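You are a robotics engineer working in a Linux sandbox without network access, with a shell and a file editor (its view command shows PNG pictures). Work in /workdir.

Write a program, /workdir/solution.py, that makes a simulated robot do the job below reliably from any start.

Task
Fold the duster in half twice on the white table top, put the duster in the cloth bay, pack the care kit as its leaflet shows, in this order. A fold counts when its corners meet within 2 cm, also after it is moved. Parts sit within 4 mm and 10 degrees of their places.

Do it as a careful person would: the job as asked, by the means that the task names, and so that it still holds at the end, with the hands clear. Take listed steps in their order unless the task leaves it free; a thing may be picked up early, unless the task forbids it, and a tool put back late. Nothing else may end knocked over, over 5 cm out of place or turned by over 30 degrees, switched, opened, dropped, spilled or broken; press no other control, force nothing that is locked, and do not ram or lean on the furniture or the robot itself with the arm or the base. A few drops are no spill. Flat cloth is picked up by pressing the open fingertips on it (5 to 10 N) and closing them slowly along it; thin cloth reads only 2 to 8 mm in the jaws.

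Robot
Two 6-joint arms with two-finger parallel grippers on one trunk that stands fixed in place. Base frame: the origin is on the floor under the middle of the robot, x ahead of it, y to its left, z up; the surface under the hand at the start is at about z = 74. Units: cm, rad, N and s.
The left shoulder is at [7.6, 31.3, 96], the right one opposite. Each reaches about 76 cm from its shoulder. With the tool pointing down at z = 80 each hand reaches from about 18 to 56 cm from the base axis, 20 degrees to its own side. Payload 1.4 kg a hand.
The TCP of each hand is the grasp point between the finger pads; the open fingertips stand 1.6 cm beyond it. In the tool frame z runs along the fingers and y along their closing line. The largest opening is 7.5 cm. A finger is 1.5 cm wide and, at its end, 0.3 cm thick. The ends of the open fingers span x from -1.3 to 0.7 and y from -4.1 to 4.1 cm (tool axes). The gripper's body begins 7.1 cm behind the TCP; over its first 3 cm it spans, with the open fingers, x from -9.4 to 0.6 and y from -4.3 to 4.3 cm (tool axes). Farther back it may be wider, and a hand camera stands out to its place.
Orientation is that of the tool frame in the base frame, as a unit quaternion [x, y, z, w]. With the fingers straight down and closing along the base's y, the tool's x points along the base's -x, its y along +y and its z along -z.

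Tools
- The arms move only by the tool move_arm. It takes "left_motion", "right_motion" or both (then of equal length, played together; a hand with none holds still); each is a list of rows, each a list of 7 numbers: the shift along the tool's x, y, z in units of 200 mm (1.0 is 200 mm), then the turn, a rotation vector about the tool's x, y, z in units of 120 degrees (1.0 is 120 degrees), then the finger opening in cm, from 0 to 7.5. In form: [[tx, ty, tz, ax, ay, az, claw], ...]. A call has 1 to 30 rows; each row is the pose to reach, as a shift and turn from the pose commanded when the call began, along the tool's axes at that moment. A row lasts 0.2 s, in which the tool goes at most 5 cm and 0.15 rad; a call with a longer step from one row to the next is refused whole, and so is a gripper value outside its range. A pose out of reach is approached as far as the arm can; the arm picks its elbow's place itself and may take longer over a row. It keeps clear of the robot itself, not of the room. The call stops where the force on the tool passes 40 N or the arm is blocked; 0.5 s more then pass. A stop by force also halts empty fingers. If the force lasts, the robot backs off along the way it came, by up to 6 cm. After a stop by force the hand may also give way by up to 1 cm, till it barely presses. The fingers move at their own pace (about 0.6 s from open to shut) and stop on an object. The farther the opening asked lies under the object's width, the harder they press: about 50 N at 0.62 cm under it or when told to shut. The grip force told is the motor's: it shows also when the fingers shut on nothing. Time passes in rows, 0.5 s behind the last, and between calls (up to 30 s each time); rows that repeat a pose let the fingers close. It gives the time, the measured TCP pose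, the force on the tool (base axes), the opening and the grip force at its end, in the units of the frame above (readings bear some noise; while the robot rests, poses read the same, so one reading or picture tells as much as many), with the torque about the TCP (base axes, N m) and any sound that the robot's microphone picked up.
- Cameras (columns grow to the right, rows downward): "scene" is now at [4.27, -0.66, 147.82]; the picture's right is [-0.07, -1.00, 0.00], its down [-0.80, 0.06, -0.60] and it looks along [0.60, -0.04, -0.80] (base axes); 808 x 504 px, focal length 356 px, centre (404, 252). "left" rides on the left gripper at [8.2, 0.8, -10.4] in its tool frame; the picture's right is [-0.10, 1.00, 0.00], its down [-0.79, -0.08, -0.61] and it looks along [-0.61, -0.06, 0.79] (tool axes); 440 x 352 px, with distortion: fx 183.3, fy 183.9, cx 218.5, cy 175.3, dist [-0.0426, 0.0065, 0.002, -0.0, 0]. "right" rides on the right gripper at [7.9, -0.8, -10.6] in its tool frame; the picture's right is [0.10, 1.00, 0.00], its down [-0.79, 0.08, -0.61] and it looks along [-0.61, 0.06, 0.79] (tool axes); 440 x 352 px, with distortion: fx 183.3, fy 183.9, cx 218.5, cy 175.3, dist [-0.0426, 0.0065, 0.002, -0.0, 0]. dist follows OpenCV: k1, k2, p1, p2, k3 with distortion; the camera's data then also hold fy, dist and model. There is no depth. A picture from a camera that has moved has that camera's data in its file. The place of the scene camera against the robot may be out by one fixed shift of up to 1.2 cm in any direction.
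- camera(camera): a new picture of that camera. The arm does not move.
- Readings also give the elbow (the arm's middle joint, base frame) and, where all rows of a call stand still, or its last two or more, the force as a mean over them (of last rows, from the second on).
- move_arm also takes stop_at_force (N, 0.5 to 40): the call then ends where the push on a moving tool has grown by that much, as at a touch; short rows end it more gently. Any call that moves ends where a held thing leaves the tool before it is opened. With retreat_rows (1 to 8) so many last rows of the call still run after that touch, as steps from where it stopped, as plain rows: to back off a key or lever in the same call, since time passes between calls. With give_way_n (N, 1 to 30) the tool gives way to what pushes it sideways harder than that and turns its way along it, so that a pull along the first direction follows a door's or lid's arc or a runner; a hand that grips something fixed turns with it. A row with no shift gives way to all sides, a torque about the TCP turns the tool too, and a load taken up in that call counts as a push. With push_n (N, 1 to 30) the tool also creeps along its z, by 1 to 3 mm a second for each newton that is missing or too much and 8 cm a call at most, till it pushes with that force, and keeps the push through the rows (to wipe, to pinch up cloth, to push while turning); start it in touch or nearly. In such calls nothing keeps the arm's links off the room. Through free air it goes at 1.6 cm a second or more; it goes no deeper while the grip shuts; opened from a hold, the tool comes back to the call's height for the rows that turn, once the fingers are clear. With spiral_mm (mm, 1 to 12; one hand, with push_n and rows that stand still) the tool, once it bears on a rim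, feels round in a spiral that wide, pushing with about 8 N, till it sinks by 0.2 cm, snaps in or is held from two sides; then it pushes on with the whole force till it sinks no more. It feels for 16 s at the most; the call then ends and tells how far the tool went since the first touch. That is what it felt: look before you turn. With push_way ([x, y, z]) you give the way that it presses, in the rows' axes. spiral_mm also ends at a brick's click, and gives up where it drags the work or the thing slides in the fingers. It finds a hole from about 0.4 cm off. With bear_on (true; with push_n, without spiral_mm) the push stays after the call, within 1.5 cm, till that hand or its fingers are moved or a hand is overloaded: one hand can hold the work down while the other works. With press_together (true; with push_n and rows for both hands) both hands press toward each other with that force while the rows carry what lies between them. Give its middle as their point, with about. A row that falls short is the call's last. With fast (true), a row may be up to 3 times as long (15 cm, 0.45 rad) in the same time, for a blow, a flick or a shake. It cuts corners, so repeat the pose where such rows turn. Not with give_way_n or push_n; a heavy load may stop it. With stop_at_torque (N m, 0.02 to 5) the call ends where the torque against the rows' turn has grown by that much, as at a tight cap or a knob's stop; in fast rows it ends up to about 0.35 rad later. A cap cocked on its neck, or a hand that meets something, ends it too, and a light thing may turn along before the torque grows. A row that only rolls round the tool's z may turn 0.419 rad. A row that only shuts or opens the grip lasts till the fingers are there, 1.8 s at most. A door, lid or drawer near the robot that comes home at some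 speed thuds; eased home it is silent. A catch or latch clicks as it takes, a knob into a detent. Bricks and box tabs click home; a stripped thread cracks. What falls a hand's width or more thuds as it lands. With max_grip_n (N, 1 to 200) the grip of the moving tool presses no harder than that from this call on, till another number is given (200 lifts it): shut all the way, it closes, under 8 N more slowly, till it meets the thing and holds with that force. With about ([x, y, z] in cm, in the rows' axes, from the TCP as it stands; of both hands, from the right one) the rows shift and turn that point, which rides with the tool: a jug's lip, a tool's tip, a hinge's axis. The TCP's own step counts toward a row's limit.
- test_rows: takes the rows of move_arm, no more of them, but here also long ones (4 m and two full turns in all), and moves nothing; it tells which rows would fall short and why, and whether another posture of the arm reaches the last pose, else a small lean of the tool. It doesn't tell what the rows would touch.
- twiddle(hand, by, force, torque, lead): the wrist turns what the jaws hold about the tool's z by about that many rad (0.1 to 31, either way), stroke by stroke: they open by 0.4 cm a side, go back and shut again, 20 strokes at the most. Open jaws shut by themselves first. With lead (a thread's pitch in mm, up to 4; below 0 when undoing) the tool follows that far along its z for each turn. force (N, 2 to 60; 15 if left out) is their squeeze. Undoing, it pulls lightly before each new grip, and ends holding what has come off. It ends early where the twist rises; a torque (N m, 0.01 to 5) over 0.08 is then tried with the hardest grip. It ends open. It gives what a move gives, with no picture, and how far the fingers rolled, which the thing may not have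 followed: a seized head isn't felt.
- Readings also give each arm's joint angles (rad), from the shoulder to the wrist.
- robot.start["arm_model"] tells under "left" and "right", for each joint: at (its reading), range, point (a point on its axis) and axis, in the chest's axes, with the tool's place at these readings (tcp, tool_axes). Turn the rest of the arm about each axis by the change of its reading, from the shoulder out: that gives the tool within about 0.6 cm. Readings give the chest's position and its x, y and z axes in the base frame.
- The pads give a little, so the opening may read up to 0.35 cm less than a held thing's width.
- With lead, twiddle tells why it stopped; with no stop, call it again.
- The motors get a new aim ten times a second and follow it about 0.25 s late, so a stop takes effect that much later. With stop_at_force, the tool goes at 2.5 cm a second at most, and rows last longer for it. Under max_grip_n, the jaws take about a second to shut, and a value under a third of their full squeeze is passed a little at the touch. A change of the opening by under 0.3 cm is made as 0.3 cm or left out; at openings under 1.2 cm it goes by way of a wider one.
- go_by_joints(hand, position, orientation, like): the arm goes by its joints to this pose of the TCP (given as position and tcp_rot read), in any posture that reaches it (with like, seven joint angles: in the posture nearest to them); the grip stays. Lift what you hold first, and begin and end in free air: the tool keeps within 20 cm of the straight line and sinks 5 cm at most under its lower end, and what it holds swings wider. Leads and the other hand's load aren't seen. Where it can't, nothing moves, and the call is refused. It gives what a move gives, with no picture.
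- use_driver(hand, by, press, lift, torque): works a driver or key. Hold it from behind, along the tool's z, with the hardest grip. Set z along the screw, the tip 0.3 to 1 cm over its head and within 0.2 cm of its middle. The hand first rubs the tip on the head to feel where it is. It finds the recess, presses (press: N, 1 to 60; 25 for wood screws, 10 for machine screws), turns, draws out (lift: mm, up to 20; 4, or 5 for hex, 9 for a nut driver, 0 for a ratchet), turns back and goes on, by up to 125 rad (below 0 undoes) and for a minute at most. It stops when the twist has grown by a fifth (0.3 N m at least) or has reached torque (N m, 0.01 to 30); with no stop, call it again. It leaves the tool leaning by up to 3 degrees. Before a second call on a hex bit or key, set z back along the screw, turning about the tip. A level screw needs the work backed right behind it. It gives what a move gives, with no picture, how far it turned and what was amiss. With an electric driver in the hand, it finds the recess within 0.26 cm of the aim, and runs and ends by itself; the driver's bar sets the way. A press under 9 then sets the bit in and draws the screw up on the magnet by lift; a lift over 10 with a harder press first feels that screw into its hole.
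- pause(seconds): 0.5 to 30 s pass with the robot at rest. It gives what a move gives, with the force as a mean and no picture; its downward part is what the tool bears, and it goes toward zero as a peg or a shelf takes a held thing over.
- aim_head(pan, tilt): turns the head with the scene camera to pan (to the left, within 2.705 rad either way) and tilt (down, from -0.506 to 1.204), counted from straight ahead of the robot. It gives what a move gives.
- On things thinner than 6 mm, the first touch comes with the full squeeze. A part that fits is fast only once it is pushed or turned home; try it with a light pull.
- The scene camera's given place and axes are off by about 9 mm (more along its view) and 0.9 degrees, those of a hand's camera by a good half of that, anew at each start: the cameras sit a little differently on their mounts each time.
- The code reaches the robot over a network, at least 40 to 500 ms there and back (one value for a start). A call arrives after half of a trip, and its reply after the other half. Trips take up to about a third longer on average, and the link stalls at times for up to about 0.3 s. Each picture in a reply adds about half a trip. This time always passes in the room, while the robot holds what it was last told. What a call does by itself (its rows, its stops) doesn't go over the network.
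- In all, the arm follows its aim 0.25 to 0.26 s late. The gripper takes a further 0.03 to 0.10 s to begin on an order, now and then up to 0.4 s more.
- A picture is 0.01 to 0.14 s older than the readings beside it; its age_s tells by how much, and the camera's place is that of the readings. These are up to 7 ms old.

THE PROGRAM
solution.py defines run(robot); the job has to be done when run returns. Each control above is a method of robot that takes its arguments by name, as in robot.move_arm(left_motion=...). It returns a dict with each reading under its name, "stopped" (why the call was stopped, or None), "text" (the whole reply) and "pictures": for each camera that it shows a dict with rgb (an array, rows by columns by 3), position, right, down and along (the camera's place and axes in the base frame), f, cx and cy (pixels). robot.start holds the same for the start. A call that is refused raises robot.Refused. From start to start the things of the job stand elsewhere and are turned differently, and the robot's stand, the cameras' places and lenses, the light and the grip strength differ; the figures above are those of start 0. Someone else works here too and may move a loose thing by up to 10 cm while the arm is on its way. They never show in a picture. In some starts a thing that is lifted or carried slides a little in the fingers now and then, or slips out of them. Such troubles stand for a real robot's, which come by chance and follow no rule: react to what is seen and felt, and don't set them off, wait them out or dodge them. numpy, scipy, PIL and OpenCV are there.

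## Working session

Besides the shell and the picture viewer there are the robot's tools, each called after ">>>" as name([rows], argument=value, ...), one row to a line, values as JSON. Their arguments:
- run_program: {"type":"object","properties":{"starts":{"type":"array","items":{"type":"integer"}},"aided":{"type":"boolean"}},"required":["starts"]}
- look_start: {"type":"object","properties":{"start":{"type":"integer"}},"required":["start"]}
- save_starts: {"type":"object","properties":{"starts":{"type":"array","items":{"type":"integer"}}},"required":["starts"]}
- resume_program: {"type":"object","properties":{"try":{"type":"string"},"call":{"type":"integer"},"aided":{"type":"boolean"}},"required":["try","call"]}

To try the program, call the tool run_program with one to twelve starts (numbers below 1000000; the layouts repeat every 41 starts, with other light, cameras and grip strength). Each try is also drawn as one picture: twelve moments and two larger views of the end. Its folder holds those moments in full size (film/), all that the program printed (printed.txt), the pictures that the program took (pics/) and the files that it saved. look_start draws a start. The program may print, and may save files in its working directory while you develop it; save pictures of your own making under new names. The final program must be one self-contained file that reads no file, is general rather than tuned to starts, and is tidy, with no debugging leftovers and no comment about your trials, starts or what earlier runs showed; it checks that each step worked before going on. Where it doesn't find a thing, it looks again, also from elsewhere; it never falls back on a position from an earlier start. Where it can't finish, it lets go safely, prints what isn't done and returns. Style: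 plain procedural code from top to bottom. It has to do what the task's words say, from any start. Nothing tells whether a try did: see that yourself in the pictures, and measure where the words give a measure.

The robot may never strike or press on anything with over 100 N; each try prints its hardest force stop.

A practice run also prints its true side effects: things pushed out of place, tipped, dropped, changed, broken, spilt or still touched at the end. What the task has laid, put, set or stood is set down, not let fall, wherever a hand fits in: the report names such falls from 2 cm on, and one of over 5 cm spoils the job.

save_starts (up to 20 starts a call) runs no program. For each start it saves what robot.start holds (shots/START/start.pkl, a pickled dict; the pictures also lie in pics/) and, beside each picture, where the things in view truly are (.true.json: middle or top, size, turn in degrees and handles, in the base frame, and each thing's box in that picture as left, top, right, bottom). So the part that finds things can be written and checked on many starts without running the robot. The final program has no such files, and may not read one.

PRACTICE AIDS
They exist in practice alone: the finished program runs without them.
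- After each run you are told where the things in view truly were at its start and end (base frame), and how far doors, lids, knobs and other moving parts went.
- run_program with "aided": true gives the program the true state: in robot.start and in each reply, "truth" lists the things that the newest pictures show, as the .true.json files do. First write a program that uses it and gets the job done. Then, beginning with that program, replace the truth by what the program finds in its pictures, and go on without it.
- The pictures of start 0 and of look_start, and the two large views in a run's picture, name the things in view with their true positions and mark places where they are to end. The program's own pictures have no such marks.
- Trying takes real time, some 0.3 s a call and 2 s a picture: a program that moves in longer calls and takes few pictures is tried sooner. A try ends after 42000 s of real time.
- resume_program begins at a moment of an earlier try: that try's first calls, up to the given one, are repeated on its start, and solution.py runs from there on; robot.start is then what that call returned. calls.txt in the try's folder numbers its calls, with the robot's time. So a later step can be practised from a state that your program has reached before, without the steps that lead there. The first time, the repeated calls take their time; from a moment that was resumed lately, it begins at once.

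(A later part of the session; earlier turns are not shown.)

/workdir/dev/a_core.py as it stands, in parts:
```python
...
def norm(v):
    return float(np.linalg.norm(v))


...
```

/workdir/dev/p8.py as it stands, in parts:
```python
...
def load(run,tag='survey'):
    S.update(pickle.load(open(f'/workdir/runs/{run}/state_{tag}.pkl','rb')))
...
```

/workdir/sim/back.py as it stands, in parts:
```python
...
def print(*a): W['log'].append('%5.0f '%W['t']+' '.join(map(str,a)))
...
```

View /tmp/m.png

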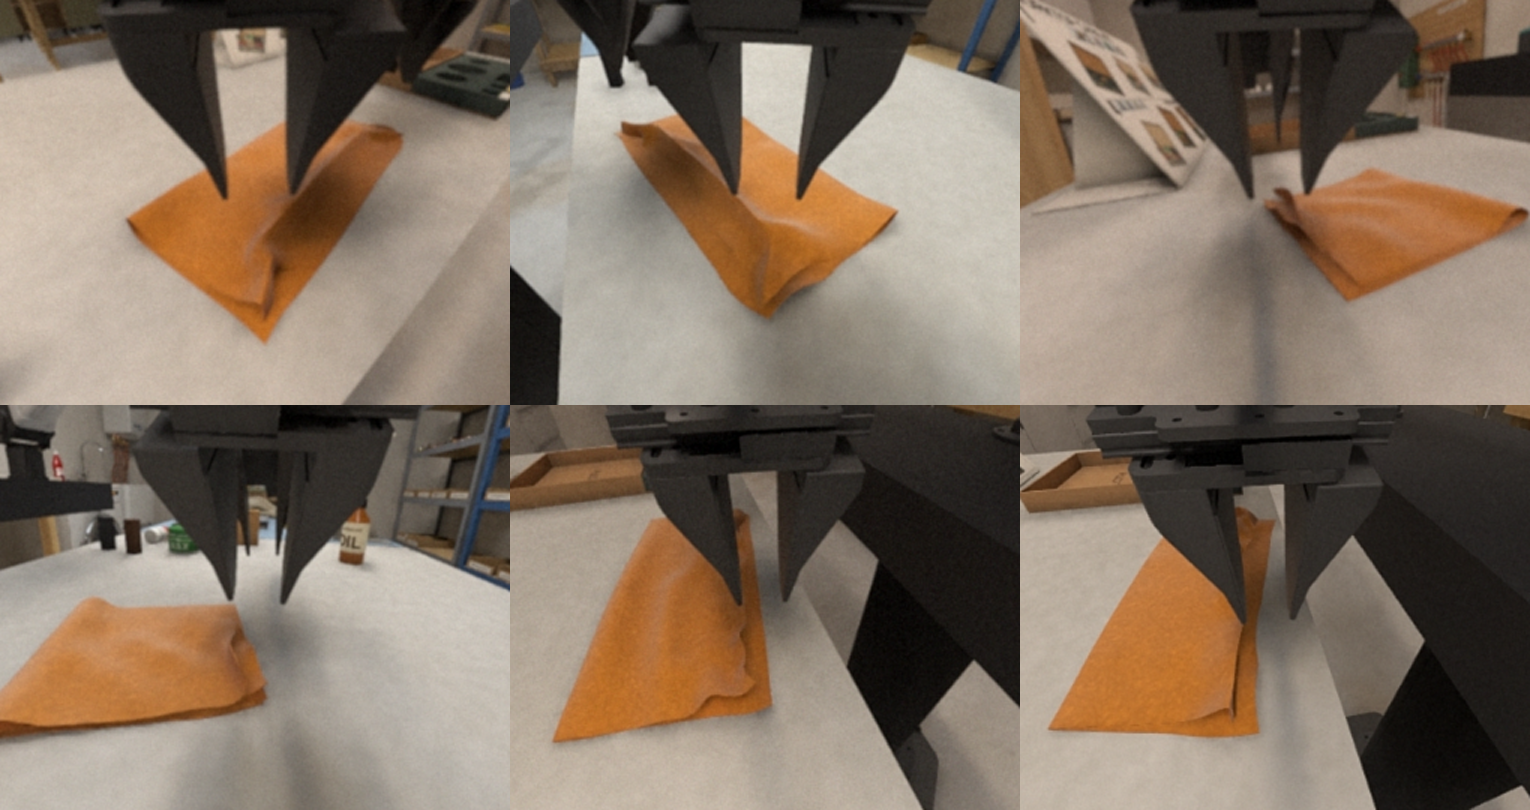

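```bash
cd /workdir; cat sim/pol.py sim/back.py; sed -n 140,330p dev/d_parts.py
```

```text
def hems_of(outline):
    """Straight stretches from a square corner: (points anticlockwise, whether each end is a square corner)."""
    corners=[c for c in corners_of(outline) if c['flaw']<P['flaw']]; hems=[]
    for corner in corners:
        for way in (1,-1):
            leg=outline[(corner['index']+way*np.arange(0,122))%len(outline)]
            count=0
            for k in range(40,len(leg),2):
                chord=unit(leg[k]-leg[3])
                if np.abs((leg[3:k]-leg[3])@left_of(chord)).max()>0.35+0.03*k*SPACING or unit(leg[k]-leg[k-6])@chord<0.85: break
                count=k
            if count:
                far=[c for c in corners if norm(c['tip']-leg[count])<1.5]
                hems.append(dict(points=leg[:count+1][::way],square=(True,bool(far))[::way],length=count*SPACING))
    return hems
def hem_plan(hem):
    pts=hem['points']; ends=[]
    for way,square in zip((1,-1),hem['square']):
        leg=pts[::way]; k=int((FROM_CORNER if square else P['bend'])/SPACING)
        along=unit(leg[k+12]-leg[k-6]); ends.append((leg[k]+left_of(along)*way*(DEPTH-OUTSIDE)/2,along))
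    ends.sort(key=lambda e:-e[0][1]); span=norm(ends[0][0]-ends[1][0])
    if span<P['span'] or (ends[0][0]-ends[1][0])[1]<span*math.cos(P['slant']): return None
    poses={h:pinching(h,spot,[angle_of(along)],FACING_PITCH if span>18 else .35) for h,(spot,along) in zip(SIDE,ends)}
    return None if any(p is None for p in poses.values()) else (span,poses)
def true_hem(poses):
    X=XX(); out=[]
    for p in poses.values():
        k=np.nonzero(np.linalg.norm(X[:,:2]-placed(TIP,p)[:2],axis=1)<1.7)[0]; M=cl.MAT[k]
        out.append(None if not len(k) or np.linalg.norm(M[:,None]-M,axis=2).max()>5 else M.mean(0))
    if any(o is None for o in out): return 'dbl'
    return 'hem' if ((np.abs(out[0])>11)&(np.abs(out[1])>11)&(out[0]*out[1]>0)).any() else 'no'
def best_hem(outline):
    return max(filter(None,map(hem_plan,hems_of(outline))),key=lambda p:p[0],default=None)
def trail_way(hand):
    side,here=SIDE[hand],tip_of(hand)[:2]
    first,last=S['zone']+[P['x0'],-P['y0']*side],S['zone']+[P['x1'],P['y1']*side]
    way=[(here,8),(0.6*here+0.4*(S['zone']+[12,0]),28),(first+[5,6*side],40),(first,40)]+[(first+(last-first)*f,h) for f,h in P['prof']]
    return [holding(hand,spot,height,P['yaw']*side) for spot,height in way]
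def trail(outline):
    hand,_=take_an_end(outline); carry_cloth({hand:trail_way(hand)},P['step']); let_go(hand); park(hand)
def by_hem(outline,plan):
    span,poses=plan
    for h in SIDE: take_cloth(h,outline,poses[h],DEPTH+OUTSIDE)
    L=CLOTH-DEPTH+1; pitch=FACING_PITCH if span>18 else .35
    lift_between(L+P['extra'],span,FACING,pitch)
    if P.get('hangpic'): shot('hang','front')
    carry_cloth(abreast([(x-3,h) for x,h in laying(L+P['extra'],2.0)],span,FACING,pitch)); let_go(*SIDE); park(*SIDE)
P=dict(flaw=1.2,bend=3.5,span=13,slant=.9,x0=3,y0=17,x1=25,y1=20,prof=[(.1,35),(.9,4),(1,2)],yaw=-.7,step=3.5,extra=1)
def episode(k,steps=6):
    setup(H[k],seed=k,young=YOUNG[k%3]); seq=''
    for _ in range(steps):
        outline=cloth_outline(); plan=best_hem(outline)
        if plan and seq[-2:]=='HH' and area_of(outline)<520: plan=None
        kind=plan and true_hem(plan[1]); shot('%s%.0f'%(kind,plan[0]) if plan else '',marks=[placed(TIP,p)-[0,0,74] for p in plan[1].values()] if plan else ())
        if plan and plan[0]>21 and kind=='hem' and area_of(outline)>500: return seq+'!'
        try:
            if plan: seq+='H'; by_hem(outline,plan)
            else: seq+='t'; trail(outline)
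        except LostHold: seq+='x'; lay_aside()
    shot('end'); return seq
"""Runs the strategy code of dev/ on the own cloth model."""
import cl, pickle, os, warnings, builtins
warnings.filterwarnings('ignore')
for _f in ('a_core','b_cal','c_see','d_parts','e_cloth'): exec(open(f'/workdir/dev/{_f}.py').read())
W={}
def print(*a): W['log'].append('%5.0f '%W['t']+' '.join(map(str,a)))
np.set_printoptions(suppress=True,precision=1,linewidth=200)
def keep(*a,**k): pass
def st(*a): pass
def watch(*a): pass
def look(h): return None
def has_room(hand,pose,spare=0.7): return pose[0][0]>23
def with_room(hand,pose): return pose
def obstacles(without=()): return {'plate':block((-20,-PLATE[1],78),PLATE-[0.5,0,0.5])}
def XX(): return W['sim'].X+[0,0,74]
def tr(): return XX()[cl.CORN].round(1).tolist()
def dists():
    C=XX()[cl.CORN]; return [round(norm(C[i]-C[j]),1) for i,j in((0,1),(1,2),(2,3),(3,0),(0,2),(1,3))]
def pairs(a): return ''
def near_corner(p):
    E=XX()[cl.CORN,:2]-p; i=int(np.linalg.norm(E,axis=1).argmin()); return i,E[i].round(1)
def shot(tag,view='top',marks=()): W['pics'].append(cl.draw(W['sim'].X,view,k=W.get('k',2.8),size=W.get('size',130),tag=tag[:12]+' %.2f'%cl.opened(W['sim'].X),marks=marks))
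def setup(X,zone=(25,-3),seed=0,**kw):
    sim=cl.Sim(**kw); sim.set(X); W.update(sim=sim,log=[],pics=[],t=0.,rng=np.random.default_rng(seed),gap={h:7.5 for h in SIDE},grips=0)
    eye=(np.zeros(3),np.eye(3)); rest={h:(np.array([22.,52*s,100.]),tool(.9*s,.1)) for h,s in SIDE.items()}
    S.update(fix={h:dict(base=eye,tool=eye,joints=np.zeros(6)) for h in SIDE},aim=dict(rest),pose=dict(rest),grip={h:7.5 for h in SIDE},zone=np.array(zone,float),table=np.array([56.,zone[1]]),parts={},duster=None)
    sim.wait(.1)
def gap(hand): return W['gap'][hand]
def resync(*hands):
    for h in hands: S['aim'][h]=S['pose'][h]
def _frame(pose): return placed(TIP,pose)-[0,0,74], pose[1]@FINGERS_DOWN
def _apply(sim=None):
    s=W['sim']; s.d.eq_active[:cl.N**2]=0
    for g in s.h.values(): s.d.eq_active[g['ids']]=1; s.m.eq_data[g['ids'],3:6]=(g['p']+g['loc']@(g['R'] if 'R' in g else cl.tool(*g['a'])).T)/100
cl.Sim.apply=_apply
def play(frames,**o):
    sim=W['sim']; last=None
    for frame in frames+[frames[-1]]*2:
        for h,(p,R,w) in frame.items():
            S['aim'][h]=(p,R); S['grip'][h]=w
            if w>0.5 and h in sim.h: sim.h.pop(h); W['awake']=5
            if w>0: W['gap'][h]=w
        goal={h:S['aim'][h] for h in SIDE}
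        if len(sim.h)==2:
            a,b=(sim.h[h] for h in SIDE); P=[_frame(goal[h]) for h in SIDE]
            A=P[0][0]+a['loc']@P[0][1].T; B=P[1][0]+b['loc']@P[1][1].T
            over=(np.linalg.norm(A[:,None]-B,axis=2)-1.01*np.linalg.norm(cl.MAT[a['ids']][:,None]-cl.MAT[b['ids']],axis=2)).max()
            if over>0:
                u=unit(P[0][0]-P[1][0]); goal={h:(goal[h][0]-u*s*over/2,goal[h][1]) for h,s in SIDE.items()}
        if sim.h or W.get('awake',0)>0:
            W['awake']=W.get('awake',0)-1; W['t']+=.2
            turns={h:rotvec(S['pose'][h][1].T@goal[h][1]) for h in sim.h}
            for k in range(1,26):
                for h,g in sim.h.items():
                    p0,R0=S['pose'][h]; g['p'],g['R']=_frame((p0+(goal[h][0]-p0)*k/25,R0@rot(turns[h]*k/25)))
                sim.wait(.008)
        S['pose'].update(goal)
    return True
def park(*hands):
    for h in hands:
        if h not in W['sim'].h: S['aim'][h]=S['pose'][h]=(np.array([22.,52*SIDE[h],100.]),tool(.9*SIDE[h],.1))
def take_cloth(hand,outline,pose,opening):
    if pose is None: print('no pose',hand); raise LostHold
    sim=W['sim']; p=pose[0]+at(W['rng'].normal(0,.3,2),0); pose=(p,pose[1]); spot=placed(TIP,pose)[:2]; yaw=angle_of(pose[1][:2,1])-math.pi/2
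    outside=min(cv2.pointPolygonTest(np.float32(outline),tuple(spot+s*pose[1][:2,1]*opening/2),True) for s in(1,-1))
    W['grips']+=1; W['t']+=14
    if not sim.grip(hand,spot,yaw,opening,all_layers=outside<-.7 or W['rng'].random()<.25): print('missed'); raise LostHold
    g=sim.h[hand]; F=_frame(pose); g['loc']=(g['p']+g['loc']@cl.tool(*g['a']).T-F[0])@F[1]; g['p'],g['R']=F
    M=cl.MAT[g['ids']]; W['gap'][hand]=.2 if np.linalg.norm(M[:,None]-M,axis=2).max()<opening+3 else .34
    S['aim'][hand]=S['pose'][hand]=pose; S['grip'][hand]=0
    straight(hand,*raised(pose,3.0),step=2.0)
    return spot
def cloth_outline(view=None,middle=None,reach=None,z=None):
    im,lo=cl.mask(W['sim'].X,8)
    c=max(cv2.findContours(np.uint8(cv2.GaussianBlur(np.float32(im),(0,0),2.0)>.5),cv2.RETR_EXTERNAL,cv2.CHAIN_APPROX_NONE)[0],key=cv2.contourArea)
    points=c[:,0]/8+lo; points=points if cv2.contourArea(c,oriented=True)>0 else points[::-1]
    points=sum(np.roll(points,shift,0) for shift in(-1,0,1))/3
    way=np.append(0,np.cumsum(np.linalg.norm(np.diff(points,axis=0),axis=1)))
    return np.stack([np.interp(np.arange(0,way[-1],SPACING),way,column) for column in points.T],1)
def see_cloth(tag=''):
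    shot(tag); return cloth_outline()
def make_heap(seed):
    rng=np.random.default_rng(seed); setup(np.c_[cl.MAT,np.full(cl.N**2,.1)],young=1e5); s=W['sim']
    p=rng.uniform(-12,12,2); yaw=rng.uniform(-3,3); s.grip('a',p,yaw); s.move({'a':[(*p,8,yaw),(0,0,36,yaw)]},25)
    s.move({'a':[(*rng.normal(0,3,2),18,yaw),(*rng.normal(0,5,2),5,yaw+rng.normal(0,.6))]},25); s.drop(); s.wait(.5)
    X=s.X; X[:,:2]=(X[:,:2]-X[:,:2].mean(0))+[43,-6]+rng.normal(0,2.5,2); return X
def heaps():
    if not os.path.exists('/workdir/sim/heaps.pkl'): pickle.dump([make_heap(k) for k in range(60)],open('/workdir/sim/heaps.pkl','wb'))
    return pickle.load(open('/workdir/sim/heaps.pkl','rb'))
def batch(job,args,show=12,logs=0):
    from multiprocessing import Pool
    global _job
    def _job(a):
        try: r=job(a)
        except (LostHold,Failed,RuntimeError) as e: r=repr(e); print('EXC',r); shot('exc')
        return r,W['log'],W['pics']
    _job.__qualname__='_job'; _job.__module__=__name__
    with Pool(2) as P: out=P.map(_job,args,1)
    cl.sheet([p[:14] for _,_,p in out[:show] if p])
    for a,(r,log,_) in list(zip(args,out))[:logs]: builtins.print('==',a,r); builtins.print('\n'.join(log))
    return out
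YOUNG=(6e4,1e5,1.6e5)
            locate(name)


# ---------------------------------------------------------------- planning a part's move

GRIP_HEIGHT = {"pot": 5.2, "tin": 4.65, "bottle": 6.2, "cork": 6.0, **{stick: 5.7 for stick in STICKS}}


def grasp_of(name, pitch, crosswise):
    """The tool's pose in the part's frame, and how wide the part is between the fingers.
    At full stretch only the fingertips take it."""
    size, R = PARTS[name]["size"], tool(math.pi / 2 * crosswise, pitch)
    short = 0.22 * size[crosswise] * (pitch > 1.0)
    pad = at(-short * heading(math.pi / 2 * crosswise), GRIP_HEIGHT[name] - 1.0 - size[2] / 2)
    return (pad - R @ [-0.3, 0, 1.0], R), size[1 - crosswise]


def variants(name, pose):
    """The poses in which the part looks the same."""
    count = 24 if PARTS[name]["round"] else 2 if name == "cork" else 4
    ends = [pose] if PARTS[name]["round"] or is_upright(pose) else [pose, (pose[0], pose[1] @ rot([math.pi, 0, 0]))]
    return [turned(end, 2 * math.pi * k / count) for end in ends for k in range(count)]


def tool_on(pose, grasp):
    """The tool's pose for this grasp of a part at pose, with the fingertips kept off the table."""
    held_at = chain(pose, grasp)
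    return raised(held_at, max(0.0, TABLE_Z + 0.35 - placed(finger_points(2, 1), held_at)[:, 2].min()))


def behind_plate(held_at, point):
    """Whether the robot's plate hides the point from the camera of a hand at this pose."""
    eye = placed(np.array([8.0, 0, -10.5]), held_at)
    x, y, _ = eye + (point - eye) * (eye[2] - PLATE[2]) / (eye[2] - point[2])
    return eye[2] > PLATE[2] and x < PLATE[0] + 1.2 and abs(y) < PLATE[1]


def easiest(hand, options, grasp, opening, things, limit=math.inf):
    """Of (cost, part's pose) options the cheapest at which the hand can hold the part, clear of everything."""
    ranked = []
    for cost, pose in options:
        held_at = tool_on(pose, grasp)
        q = motor_joints(hand, *held_at)
        spare = min((q - LOW).min(), (HIGH - q).min())
        if spare > 0.04 and abs(held_at[1][2, 1]) < 0.15:
            ranked.append((cost + 0.25 * abs(q[5]) + 0.3 * abs(q[4]) + 2 * max(0.0, 0.3 - spare), pose, held_at))
    best, points = None, hand_points(opening)
    for cost, pose, held_at in sorted(ranked, key=lambda entry: entry[0]):
        if cost >= limit:
            break
        cloud = placed(points, held_at)
        room = min(clearance(cloud, things), cloud[:, 2].min() - TABLE_Z + 0.5)
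        cost += 0.8 * max(0.0, 1.5 - room)
        cost += 0.4 * behind_plate(held_at, pose[0] - 2 * UP)
        if room > 0.3 and cost < limit and has_room(hand, held_at):
            best, limit = (cost, pose), cost
    return best


def plan_move(hand, name, goals, pitches, without=()):
    """The best way for a hand to take the part and set it at one of the (cost, pose) goals, or None."""
    things, best = obstacles((name, "duster", *without)), None
    starts = [(0.0, pose) for pose in variants(name, S["parts"][name])]
    if PARTS[name]["round"] and is_upright(starts[0][1]):
        starts.append((0.0, (starts[0][1][0], rot([0, 0, bearing(hand, starts[0][1][0])]))))
    for pitch in sorted(np.radians(pitches), key=abs):
        for crosswise in (0, 1) if name == "cork" else (0,):
            grasp, width = grasp_of(name, pitch, crosswise)
            limit = (best["cost"] if best else math.inf) - abs(pitch)
            start = easiest(hand, starts, grasp, min(width + 2.0, OPEN), things, limit)
            goal = start and easiest(hand, goals, grasp, width + 0.8, things, limit - start[0])
            if goal:
                best = {"hand": hand, "name": name, "cost": abs(pitch) + start[0] + goal[0], "grasp": grasp,
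                        "width": width, "start": start[1], "goal": goal[1], "pitch": pitch}
    return best


def standing_places(name, hand, wanted, allowed):
    """(cost, pose) for standing the part on free table at one of the allowed spots, cheaper near wanted."""
    spots = table_spots(2.0, 5.5)
    spots = spots[allowed(spots) & (spots[:, 0] > 27) & (np.linalg.norm(spots - BASE[hand][:2], axis=1) < 56)]
    places = np.column_stack([spots, np.full(len(spots), TABLE_Z + 2)])
    room = np.min([distances(places, thing) for thing in obstacles((name,)).values()], 0) - PARTS[name]["size"][0] / 2
    costs = np.where(room > 2.5, 0.06 * np.linalg.norm(spots - wanted, axis=1) + 0.3 * np.maximum(0, 6 - room), np.inf)
    order = [i for i in np.argsort(costs) if np.isfinite(costs[i])]
    z = TABLE_Z + PARTS[name]["size"][2] / 2
    return [(costs[i], (at(spots[i], z), rot([0, 0, bearing(hand, spots[i]) + turn])))
            for i in order[:10] + order[10::12] for turn in (0, 0.75, -0.75, math.pi / 2, -math.pi / 2)]


# ---------------------------------------------------------------- moving a part

def go_over(hand, goal, load=None):
    """Takes the hand to goal: empty over the top of everything, with a load (its points) as low as is safe."""
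    points, things = hand_points(S["grip"][hand]), obstacles()
    points = points if load is None else np.vstack([points, load])
    ends = (S["aim"][hand], goal)
    for level in np.arange(TABLE_Z + (13 if load is None else 2.5), TABLE_Z + 15, 1.5):
        way = [raised(pose, max(0.0, level - placed(points, pose)[:, 2].min())) for pose in ends]
        way[1:1] = [(at([30, pose[0][1]], pose[0][2]), pose[1]) for pose in way
                    if pose[0][0] < 29 and abs(pose[0][1]) < 48 and norm(goal[0][:2] - ends[0][0][:2]) > 6]
        frames = frames_along({hand: way}, 2.0)[len(frames_along({hand: way[:1]}, 2.0)):]
        if all(clearance(placed(points, frame[hand][:2]), things) > 1.4 for frame in frames):
            break
    way = [with_room(hand, way[0]), *way[1:-1], with_room(hand, way[-1])]
    return travel({hand: [raised(ends[0], 1.0), *way, goal]})


def settle(hand, goal, step=2.0):
    """Moves to goal and takes up once what the soft joints leave between the command and the pose."""
    whole = straight(hand, *goal, step=step)
    behind = goal[0] - S["pose"][hand][0]
    if whole and 0.12 < norm(behind) < 1.0:
        whole = straight(hand, goal[0] + behind, goal[1])
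    return whole


def closer_look(name, view, pose, radius):
    """The part's pose in a hand's picture if it still rests the same way near pose, or is hidden there; else None."""
    shape = PARTS[name]
    if behind_plate(view["tool"], pose[0]):
        return pose
    turns = [0.0] if shape["round"] and is_upright(pose) else np.arange(-0.3, 0.31, 0.15)
    score, found = best_pose(shape, [view], grid(pose[0][:2] - radius, pose[0][:2] + radius, 0.2), pose[0][2],
                             [rot([0, 0, turn]) @ pose[1] for turn in turns], shaded=True)
    keep(view, name + "_look", shapes=[(shape, found)] if found else [])  # DEV
    print("look", name, "%.2f" % score, found and found[0] - pose[0], S["truth"].get(TN[name], {}).get("centre"))  # DEV
    return found if score > SEEN else None


def take(plan):
    """Grips the part as planned. Gives its pose in the tool's frame, or None if it was not there or not gripped."""
    hand, name, grasp, pose = plan["hand"], plan["name"], plan["grasp"], plan["start"]
    S["grip"][hand] = min(plan["width"] + 2.0, OPEN)
    top = placed(PARTS[name]["edges"][0], pose)[:, 2].max()
    above = top + 1.0 - placed(finger_points(2, 1), tool_on(pose, grasp))[:, 2].min()
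    if not go_over(hand, raised(tool_on(pose, grasp), above)):
        return None
    for radius, height in ((1.6, above), (0.6, 0.0)):
        seen = closer_look(name, look(hand), pose, radius)
        if seen is None:
            straight(hand, *raised(S["aim"][hand], above - height))
            return None
        pose = S["parts"][name] = seen
        goal = tool_on(pose, grasp)
        if height and norm(goal[0][:2] - S["pose"][hand][0][:2]) > 0.3:
            straight(hand, *raised(goal, height))
        if (height or norm(goal[0] - S["pose"][hand][0]) > 0.15) and not settle(hand, goal):
            straight(hand, *raised(S["aim"][hand], above))
            return None
    set_grip([hand], [plan["width"] + 0.8, plan["width"] + 0.3, 0.0, 0.0])
    st(hand, "gripped")  # DEV
    if not holds(plan):
        let_go_of(plan)
        return None
    view = look(hand)
    return in_hand(plan, view, centred(name, chain(inverse(view["tool"]), pose)))


def centred(name, held):
    """The part's pose in the tool's frame once the pads have centred and squared it."""
    p, R = held
    closing = R[1] * [1, 1, 0] if PARTS[name]["round"] else np.round(R[1])
    return p * [1, 0, 1], rot(np.cross(R @ unit(closing), [0, 1, 0])) @ R


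def holds(plan):
    return abs(gap(plan["hand"]) - plan["width"]) < 0.7


def let_go_of(plan, by=1.6):
    """Opens the fingers and lifts them clear of the part."""
    hand = plan["hand"]
    set_grip([hand], [min(plan["width"] + extra, OPEN) for extra in (0.3, by, by)])
    travel({hand: [raised(S["aim"][hand], 4.0 if plan["name"] != "bottle" else 8.0)]}, step=2.0)


def in_hand(plan, view, held):
    """The part's pose in the tool's frame as this picture shows it; it can slide or swing between the pads."""
    shape, down = PARTS[plan["name"]], -view["tool"][1][2] * [1, 0, 1]
    views = [dict(unhidden(view, placed(held[0], view["tool"])), pose=S["fix"][plan["hand"]]["mount"])]
    slides = np.array([down * slide + [x, 0, 0] for x, slide in grid((-0.15, 0.0), (0.15, 1.8), 0.15)])
    best = (float(support(shape, views, held[0][None], held[1], shaded=True)[0]) + 0.08, held)
    for swing in (0.0, -0.06, 0.06, -0.13, 0.13, -0.22, 0.22):
        p, R = chain((TIP / 2, rot([0, swing, 0])), (held[0] - TIP / 2, held[1]))
        scores = support(shape, views, p + slides, R, shaded=True) - 0.1 * np.linalg.norm(slides, axis=1)
        p, R = fit_pose(shape, views, (p + slides[scores.argmax()], R), [0.06, 0.02, 0.1, 0, 0.02, 0.005], (2, 1.5))
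        score = support(shape, views, p[None], R, shaded=True)[0] - 0.12 * norm(p - held[0]) - 0.6 * abs(swing)
        best = max(best, (float(score), (p, R)), key=lambda pair: pair[0])
    print("in hand", "%.2f" % best[0], held[0], best[1][0] - held[0], np.degrees(rotvec(best[1][1] @ held[1].T)))  # DEV
    return best[1]
```

```bash
cd /workdir; for r in 042_start1 042_start5; do grep -E "MARK|top |insets|laid|over" runs/$r/log.txt | cut -c1-220; grep pause runs/$r/calls.txt | tail -5; done; grep -E "top " runs/026_start21/log.txt | cut -c1-200; grep -E "camera.*scene|pause" runs/026_start21/calls.txt | tail -14
```

```text
  48.8 top 1 start ([[42.0, -10.0, 74.1], [47.0, -18.9, 74.1], [41.4, -12.8, 78.1], [45.3, 1.7, 74.1]], 0.2, 80.0) area 168 [10.2, 9.2, 15.5, 12.2, 4.9, 20.7]
 180.7 top 10 loop0 ([[42.0, -10.0, 74.1], [47.0, -18.9, 74.1], [41.4, -12.8, 78.1], [45.3, 1.7, 74.1]], 0.2, 80.0) area 167 [10.2, 9.2, 15.5, 12.2, 4.9, 20.7]
 183.2 MARK m0
 210.3 top 13 kite ([[43.0, 0.6, 74.1], [38.3, -6.7, 74.1], [51.9, 10.6, 74.1], [49.5, 15.3, 75.5]], 0.32, 79.9) area 278 [8.7, 22.0, 5.5, 16.1, 13.4, 24.7]
 244.7 top 16 kite ([[40.3, -6.2, 75.8], [49.2, -24.0, 74.1], [39.4, -5.8, 75.4], [36.4, 5.7, 74.1]], 0.44, 78.7) area 389 [20.0, 20.7, 12.0, 12.6, 1.1, 32.3]
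 285.5 top 19 triangle ([[43.1, 4.6, 74.1], [48.9, -20.9, 75.7], [30.3, -6.2, 75.1], [46.7, 15.9, 74.1]], 0.59, 78.9) area 519 [26.2, 23.7, 27.5, 11.9, 16.8, 36.9]
 321.1 top 22 loop0 ([[31.7, -17.6, 74.1], [53.5, -19.3, 75.8], [50.1, 9.3, 75.5], [34.7, 10.9, 75.0]], 0.75, 77.0) area 637 [21.9, 28.8, 15.5, 28.7, 32.6, 35.6]
 322.9 MARK m1
 363.4 insets {'left': np.float64(2.398777620107306), 'right': np.float64(2.802171956455664)}
 370.9 top 27 laid ([[47.2, -19.3, 79.7], [23.7, -16.2, 74.1], [28.1, 12.8, 75.0], [47.5, 7.9, 82.8]], 0.77, 82.8) area 760 [24.4, 29.3, 21.5, 27.4, 37.6, 35.0]
 370.9 laid [(array([28.97, 12.49]), 0.22, 21.2), (array([ 24.24, -16.04]), 0.26, 24.3)]
 374.3 over left [28.97 12.49] [0. 0.] (2, array([-0.7,  0.4])) tip [37.51  8.31 80.24] ([[32.7, -17.3, 79.3], [24.0, -16.1, 74.1], [27.9, 12.9, 75.0], [37.5, 10.3, 82.2]], 0.56, 82.2)
 374.3 over right [ 24.24 -16.04] [0.12 0.24] (1, array([-0. , -0.4])) tip [ 33.58 -14.66  79.93] ([[32.7, -17.3, 79.3], [24.0, -16.1, 74.1], [27.9, 12.9, 75.0], [37.5, 10.3, 82.2]], 0.56, 82.2)
 377.2 over left [28.97 12.49] [-0.24  0.12] (2, array([-1.1,  0.2])) tip [32.13  9.13 75.53] ([[27.4, -16.0, 74.7], [24.1, -16.1, 74.1], [27.3, 12.9, 75.1], [32.1, 11.2, 77.6]], 0.5, 77.6)
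 377.2 over right [ 24.36 -15.8 ] [0.12 0.24] (1, array([-0. , -0.6])) tip [ 28.3 -13.3  75.3] ([[27.4, -16.0, 74.7], [24.1, -16.1, 74.1], [27.3, 12.9, 75.1], [32.1, 11.2, 77.6]], 0.5, 77.6)
 389.2 top 34 loop1 ([[23.5, -14.7, 74.4], [22.9, -15.7, 74.1], [27.4, 13.1, 74.9], [28.1, 11.8, 76.0]], 0.52, 76.0) area 417 [1.2, 29.2, 1.8, 26.9, 28.1, 28.1]
 391.1 MARK m2
 427.5 top 42 loop2 ([[26.0, 8.6, 74.2], [30.8, 11.8, 74.1], [33.3, 10.1, 74.2], [27.8, 8.3, 74.2]], 0.27, 77.7) area 216 [5.8, 3.0, 5.8, 1.8, 7.5, 4.6]
 429.4 MARK m3
33 44.0 s pause
142 183.2 s pause
208 322.9 s pause
248 391.1 s pause
272 429.4 s pause
  45.3 top 1 start ([[39.8, -17.1, 74.1], [48.6, -24.8, 74.1], [41.0, -18.5, 78.3], [42.2, -1.1, 74.1]], 0.21, 80.3) area 150 [11.7, 10.7, 17.9, 16.2, 4.6, 24.5]
 100.0 top 6 loop0 ([[39.8, -17.1, 74.1], [48.6, -24.8, 74.1], [41.0, -18.5, 78.3], [42.2, -1.1, 74.1]], 0.21, 80.3) area 150 [11.7, 10.7, 17.9, 16.2, 4.6, 24.5]
 102.2 MARK m0
 134.1 top 9 kite ([[38.9, -4.9, 74.2], [42.0, -9.4, 74.1], [36.9, -0.3, 74.7], [45.9, 13.8, 74.1]], 0.32, 78.2) area 270 [5.5, 10.4, 16.7, 20.0, 5.0, 23.5]
 170.0 top 12 kite ([[50.1, -19.0, 74.9], [52.2, -25.1, 77.9], [39.8, -9.2, 75.0], [41.8, -2.0, 74.2]], 0.26, 79.6) area 219 [7.1, 20.4, 7.5, 18.9, 14.2, 25.6]
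 208.7 top 15 kite ([[35.3, -3.8, 74.2], [45.2, -15.0, 74.1], [33.4, -4.2, 74.1], [48.5, 14.5, 78.2]], 0.4, 78.8) area 355 [14.9, 16.0, 24.4, 22.9, 1.9, 30.0]
 245.1 top 18 triangle ([[58.2, -11.7, 74.2], [42.8, -26.2, 74.1], [27.6, -2.6, 74.1], [48.6, 8.7, 78.1]], 0.69, 78.5) area 588 [21.2, 28.1, 24.2, 22.9, 31.9, 35.6]
 286.0 top 21 loop0 ([[38.7, 6.8, 74.8], [32.6, -18.1, 74.1], [53.4, -19.6, 77.2], [56.5, 5.9, 75.4]], 0.6, 77.7) area 493 [25.6, 21.1, 25.8, 17.8, 30.3, 33.9]
 287.6 MARK m1
 324.1 insets {'left': np.float64(2.5758974756603576), 'right': np.float64(2.488116908754785)}
 331.5 top 26 laid ([[46.8, 6.7, 80.7], [46.7, -20.9, 80.1], [26.2, -23.9, 74.1], [24.9, 4.7, 75.7]], 0.75, 82.3) area 770 [27.6, 21.6, 28.7, 22.6, 37.5, 33.9]
 331.5 laid [(array([26.29,  4.94]), 0.55, 22.5), (array([ 26.59, -23.49]), 0.53, 22.7)]
 334.7 over left [26.29  4.94] [ 0.72 -0.48] (3, array([-0. ,  0.2])) tip [35.68  1.76 80.27] ([[34.7, 4.4, 80.2], [34.8, -23.3, 79.6], [25.0, -24.0, 74.2], [26.8, 4.6, 75.7]], 0.5, 81.9)
 334.7 over right [ 26.59 -23.49] [-0.84 -0.36] (2, array([-0.6, -0.1])) tip [ 35.81 -20.45  79.95] ([[34.7, 4.4, 80.2], [34.8, -23.3, 79.6], [25.0, -24.0, 74.2], [26.8, 4.6, 75.7]], 0.5, 81.9)
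 337.3 over left [27.01  4.46] [ 0.96 -0.84] (3, array([-0.9,  0.7])) tip [30.65  1.11 75.6 ] ([[29.9, 3.9, 75.6], [28.7, -23.8, 75.1], [23.5, -24.4, 74.1], [26.9, 4.3, 75.7]], 0.5, 77.3)
 337.3 over right [ 25.75 -23.85] [-2.16 -0.84] (2, array([0.1, 0.3])) tip [ 29.66 -20.96  75.37] ([[29.9, 3.9, 75.6], [28.7, -23.8, 75.1], [23.5, -24.4, 74.1], [26.9, 4.3, 75.7]], 0.5, 77.3)
 349.7 top 33 loop1 ([[28.5, 3.7, 74.2], [24.2, -23.2, 74.5], [21.7, -23.5, 74.1], [26.8, 4.7, 74.3]], 0.5, 76.6) area 406 [27.2, 2.5, 28.7, 2.0, 28.0, 28.0]
 351.3 MARK m2
 385.6 top 41 loop2 ([[34.0, 5.6, 76.3], [29.7, 4.4, 74.1], [29.0, 6.8, 74.2], [30.9, 7.0, 74.1]], 0.26, 77.0) area 212 [5.0, 2.5, 1.9, 4.1, 5.6, 2.9]
 387.2 MARK m3
 406.0 over bay ([[43.5, -27.2, 80.1], [45.0, -30.7, 76.4], [42.8, -29.3, 75.9], [43.5, -27.5, 76.0]], 0.09, 91.8) [5.3, 2.7, 1.9, 4.1, 4.7, 3.6] 0.25 tip [ 48.98 -28.27  89.24]
35 40.9 s pause
85 102.2 s pause
167 287.6 s pause
208 351.3 s pause
232 387.2 s pause
 105.8 top 1 start ([[45.2, -20.5, 74.1], [53.9, -25.7, 74.1], [45.2, -21.4, 78.3], [41.5, -6.6, 74.1]], 0.22, 79.9) area 173 [10.1, 10.6, 15.8, 14.4, 4.3, 22.8]
 294.4 top 12 loop ([[45.2, -20.5, 74.1], [53.9, -25.7, 74.1], [45.2, -21.4, 78.3], [41.5, -6.6, 74.1]], 0.22, 79.9) area 174 [10.1, 10.6, 15.8, 14.4, 4.3, 22.8]
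 327.9 top 15 kite ([[38.9, -2.5, 74.1], [42.0, -15.4, 74.1], [37.4, -0.7, 74.1], [47.5, 12.8, 76.8]], 0.35, 79.4) area 312 [13.3, 15.4, 17.1, 17.8, 2.3, 28.9]
 373.0 top 19 triangle ([[31.6, -9.3, 74.1], [46.5, -23.6, 75.7], [33.5, -5.3, 74.1], [51.8, 10.7, 74.1]], 0.45, 78.4) area 382 [20.7, 22.5, 24.3, 28.4, 4.4, 34.7]
 435.7 top 24 loop ([[50.1, 3.8, 76.7], [51.3, -18.9, 75.4], [33.9, -24.9, 74.1], [31.0, 4.2, 74.1]], 0.7, 77.0) area 609 [22.8, 18.5, 29.2, 19.3, 33.1, 30.8]
 502.6 top 31 laid ([[26.8, 4.6, 74.1], [32.6, -23.6, 75.4], [49.6, -20.7, 76.5], [49.0, 6.5, 77.3]], 0.79, 77.9) area 691 [28.8, 17.3, 27.2, 22.5, 34.1, 34.3]
 523.5 top 36 half ([[25.5, 4.3, 74.1], [32.3, -23.8, 74.3], [31.8, -23.3, 75.0], [26.5, 3.6, 74.2]], 0.5, 75.9) area 419 [28.9, 1.0, 27.4, 1.2, 28.3, 28.0]
6 10.5 s pause
10 16.7 s pause
14 23.1 s pause
18 28.2 s pause
22 33.9 s pause
26 39.0 s pause
30 45.2 s pause
34 51.3 s pause
192 294.4 s pause
293 504.9 s pause
304 525.8 s pause
```

```bash
cd /workdir; python3 - <<'E'
import json,glob,numpy as np,cv2,pickle
o=[]
for s in range(31):
    f=glob.glob(f'shots/{s}/**/*scene*.true.json',recursive=True)[0]
    T=json.load(open(f)); T=T if isinstance(T,list) else T.get('things',T)
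    t=[x for x in T if x['name']=='duster'][0]; C=np.array(t['own_corners'])
    print(s,t['lies_open'],t['top_z'],[round(float(np.linalg.norm(C[i]-C[j])),1) for i,j in((0,1),(1,2),(2,3),(3,0),(0,2),(1,3))],(C[:,2]-74).round(1),C[:,:2].mean(0).round())
    P=pickle.load(open(f'shots/{s}/start.pkl','rb'))['pictures']['scene']
    c=C[:,:2].mean(0); k=4
    X,Y=np.meshgrid(c[0]+17-np.arange(34*k)/k,c[1]+19-np.arange(38*k)/k,indexing='ij')
    def pr(Q):
        Q=Q-np.array(P['position']); z=Q@np.array(P['along']); return np.stack([Q@np.array(P['right'])/z*P['f']+P['cx'],Q@np.array(P['down'])/z*P['f']+P['cy']],-1).astype(np.float32)
    im=cv2.remap(np.asarray(P['rgb'])[:,:,::-1].copy(),pr(np.stack([X,Y,0*X+74.2],-1)),None,cv2.INTER_CUBIC)
    for i,q in enumerate(C): cv2.putText(im,str(i),(int((c[1]+19-q[1])*k)-4,int((c[0]+17-q[0])*k)+4),0,.4,(255,0,0),1)
    o.append(im)
o=o[:30]
cv2.imwrite('/tmp/m.png',np.vstack([np.hstack(o[i:i+10]) for i in (0,10,20)]))
E
```

```text
0 0.23 79.7 [10.8, 10.0, 15.9, 13.5, 4.5, 21.7] [0.1 0.1 4.1 0.1] [42. -2.]
1 0.2 80.0 [10.2, 9.2, 15.5, 12.2, 4.9, 20.7] [0.1 0.1 4.1 0.1] [ 44. -10.]
2 0.22 80.7 [11.1, 12.2, 14.2, 14.2, 4.0, 22.5] [0.1 1.5 4.  0.6] [42. -6.]
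3 0.23 80.3 [10.4, 10.8, 14.5, 14.1, 4.3, 22.2] [0.1 0.1 4.3 0.1] [ 38. -12.]
4 0.21 79.7 [10.6, 10.0, 17.7, 15.5, 4.8, 23.9] [0.1 0.9 4.6 0.1] [ 39. -21.]
5 0.21 80.3 [11.7, 10.7, 17.9, 16.2, 4.6, 24.5] [0.1 0.1 4.3 0.1] [ 43. -15.]
6 0.21 79.7 [10.3, 9.3, 14.6, 13.5, 2.2, 22.2] [0.1 0.1 1.9 0.1] [33. -4.]
7 0.21 79.5 [9.0, 11.3, 16.0, 16.8, 3.9, 22.6] [0.1 0.1 3.5 0.1] [37. -9.]
8 0.24 79.9 [10.5, 11.3, 14.8, 15.4, 2.9, 23.0] [0.1 0.1 3.  2.7] [46. -6.]
9 0.21 79.9 [10.3, 12.8, 18.7, 17.2, 4.1, 23.2] [0.1 0.1 3.1 0.1] [ 45. -17.]
10 0.21 80.2 [10.4, 9.1, 16.6, 13.8, 5.9, 22.5] [0.1 1.3 5.5 0.1] [37. -8.]
11 0.22 80.1 [9.8, 10.1, 18.1, 14.8, 5.0, 21.6] [0.1 0.1 4.2 0.1] [ 50. -12.]
12 0.23 79.9 [10.5, 11.0, 14.0, 13.9, 0.7, 22.5] [0.3 0.1 0.4 0.1] [ 39. -14.]
13 0.22 79.5 [10.3, 10.5, 16.2, 14.0, 4.2, 22.3] [0.1 0.1 3.9 0.1] [38. -8.]
14 0.22 79.5 [10.5, 10.0, 15.7, 13.3, 3.1, 21.9] [0.1 0.1 2.  0.1] [33.  2.]
15 0.21 79.2 [10.2, 8.9, 17.4, 14.5, 5.1, 23.0] [0.1 0.1 4.5 0.1] [45. -9.]
16 0.21 79.5 [11.7, 11.3, 17.3, 14.8, 5.1, 24.5] [0.1 0.1 4.9 0.1] [38. -5.]
17 0.21 80.0 [11.0, 9.0, 19.5, 15.8, 5.0, 24.3] [0.1 0.1 3.7 0.4] [42.  8.]
18 0.24 79.7 [12.2, 11.4, 17.0, 15.4, 4.0, 25.3] [0.1 0.1 3.8 0.1] [51. -2.]
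19 0.21 80.7 [10.5, 10.6, 14.8, 12.4, 3.2, 20.0] [0.1 0.1 2.2 0.1] [ 35. -14.]
20 0.21 79.2 [11.2, 11.6, 18.3, 16.7, 3.6, 24.7] [0.1 0.1 3.4 0.1] [53.  8.]
21 0.22 79.9 [10.1, 10.6, 15.8, 14.4, 4.3, 22.8] [0.1 0.1 4.3 0.1] [ 46. -19.]
22 0.22 80.9 [13.9, 12.2, 15.1, 12.4, 6.5, 24.8] [0.9 1.1 6.6 2.5] [47. -9.]
23 0.21 80.5 [13.1, 11.5, 18.7, 15.7, 5.4, 25.1] [0.1 0.1 4.6 0.1] [50.  2.]
24 0.2 80.3 [10.8, 9.4, 16.3, 13.1, 6.2, 22.2] [0.1 0.1 5.5 0.1] [ 34. -12.]
25 0.21 79.6 [12.1, 10.6, 19.1, 15.4, 5.0, 24.7] [0.1 0.1 3.8 0.1] [ 33. -15.]
26 0.25 79.4 [11.1, 11.8, 14.1, 14.1, 2.0, 22.6] [0.1 0.1 2.  0.1] [46.  9.]
27 0.21 80.1 [11.8, 11.0, 18.2, 15.5, 5.2, 24.6] [0.2 0.2 4.9 0.1] [52.  1.]
28 0.23 80.2 [10.3, 10.2, 16.8, 15.8, 4.6, 23.9] [0.1 0.6 4.6 0.1] [38. -4.]
29 0.21 79.7 [10.8, 10.3, 18.4, 16.0, 4.4, 24.4] [0.1 0.1 4.  0.1] [42.  5.]
30 0.22 79.4 [10.9, 10.6, 18.0, 15.3, 4.4, 23.6] [0.1 0.1 3.9 0.1] [ 48. -16.]
```

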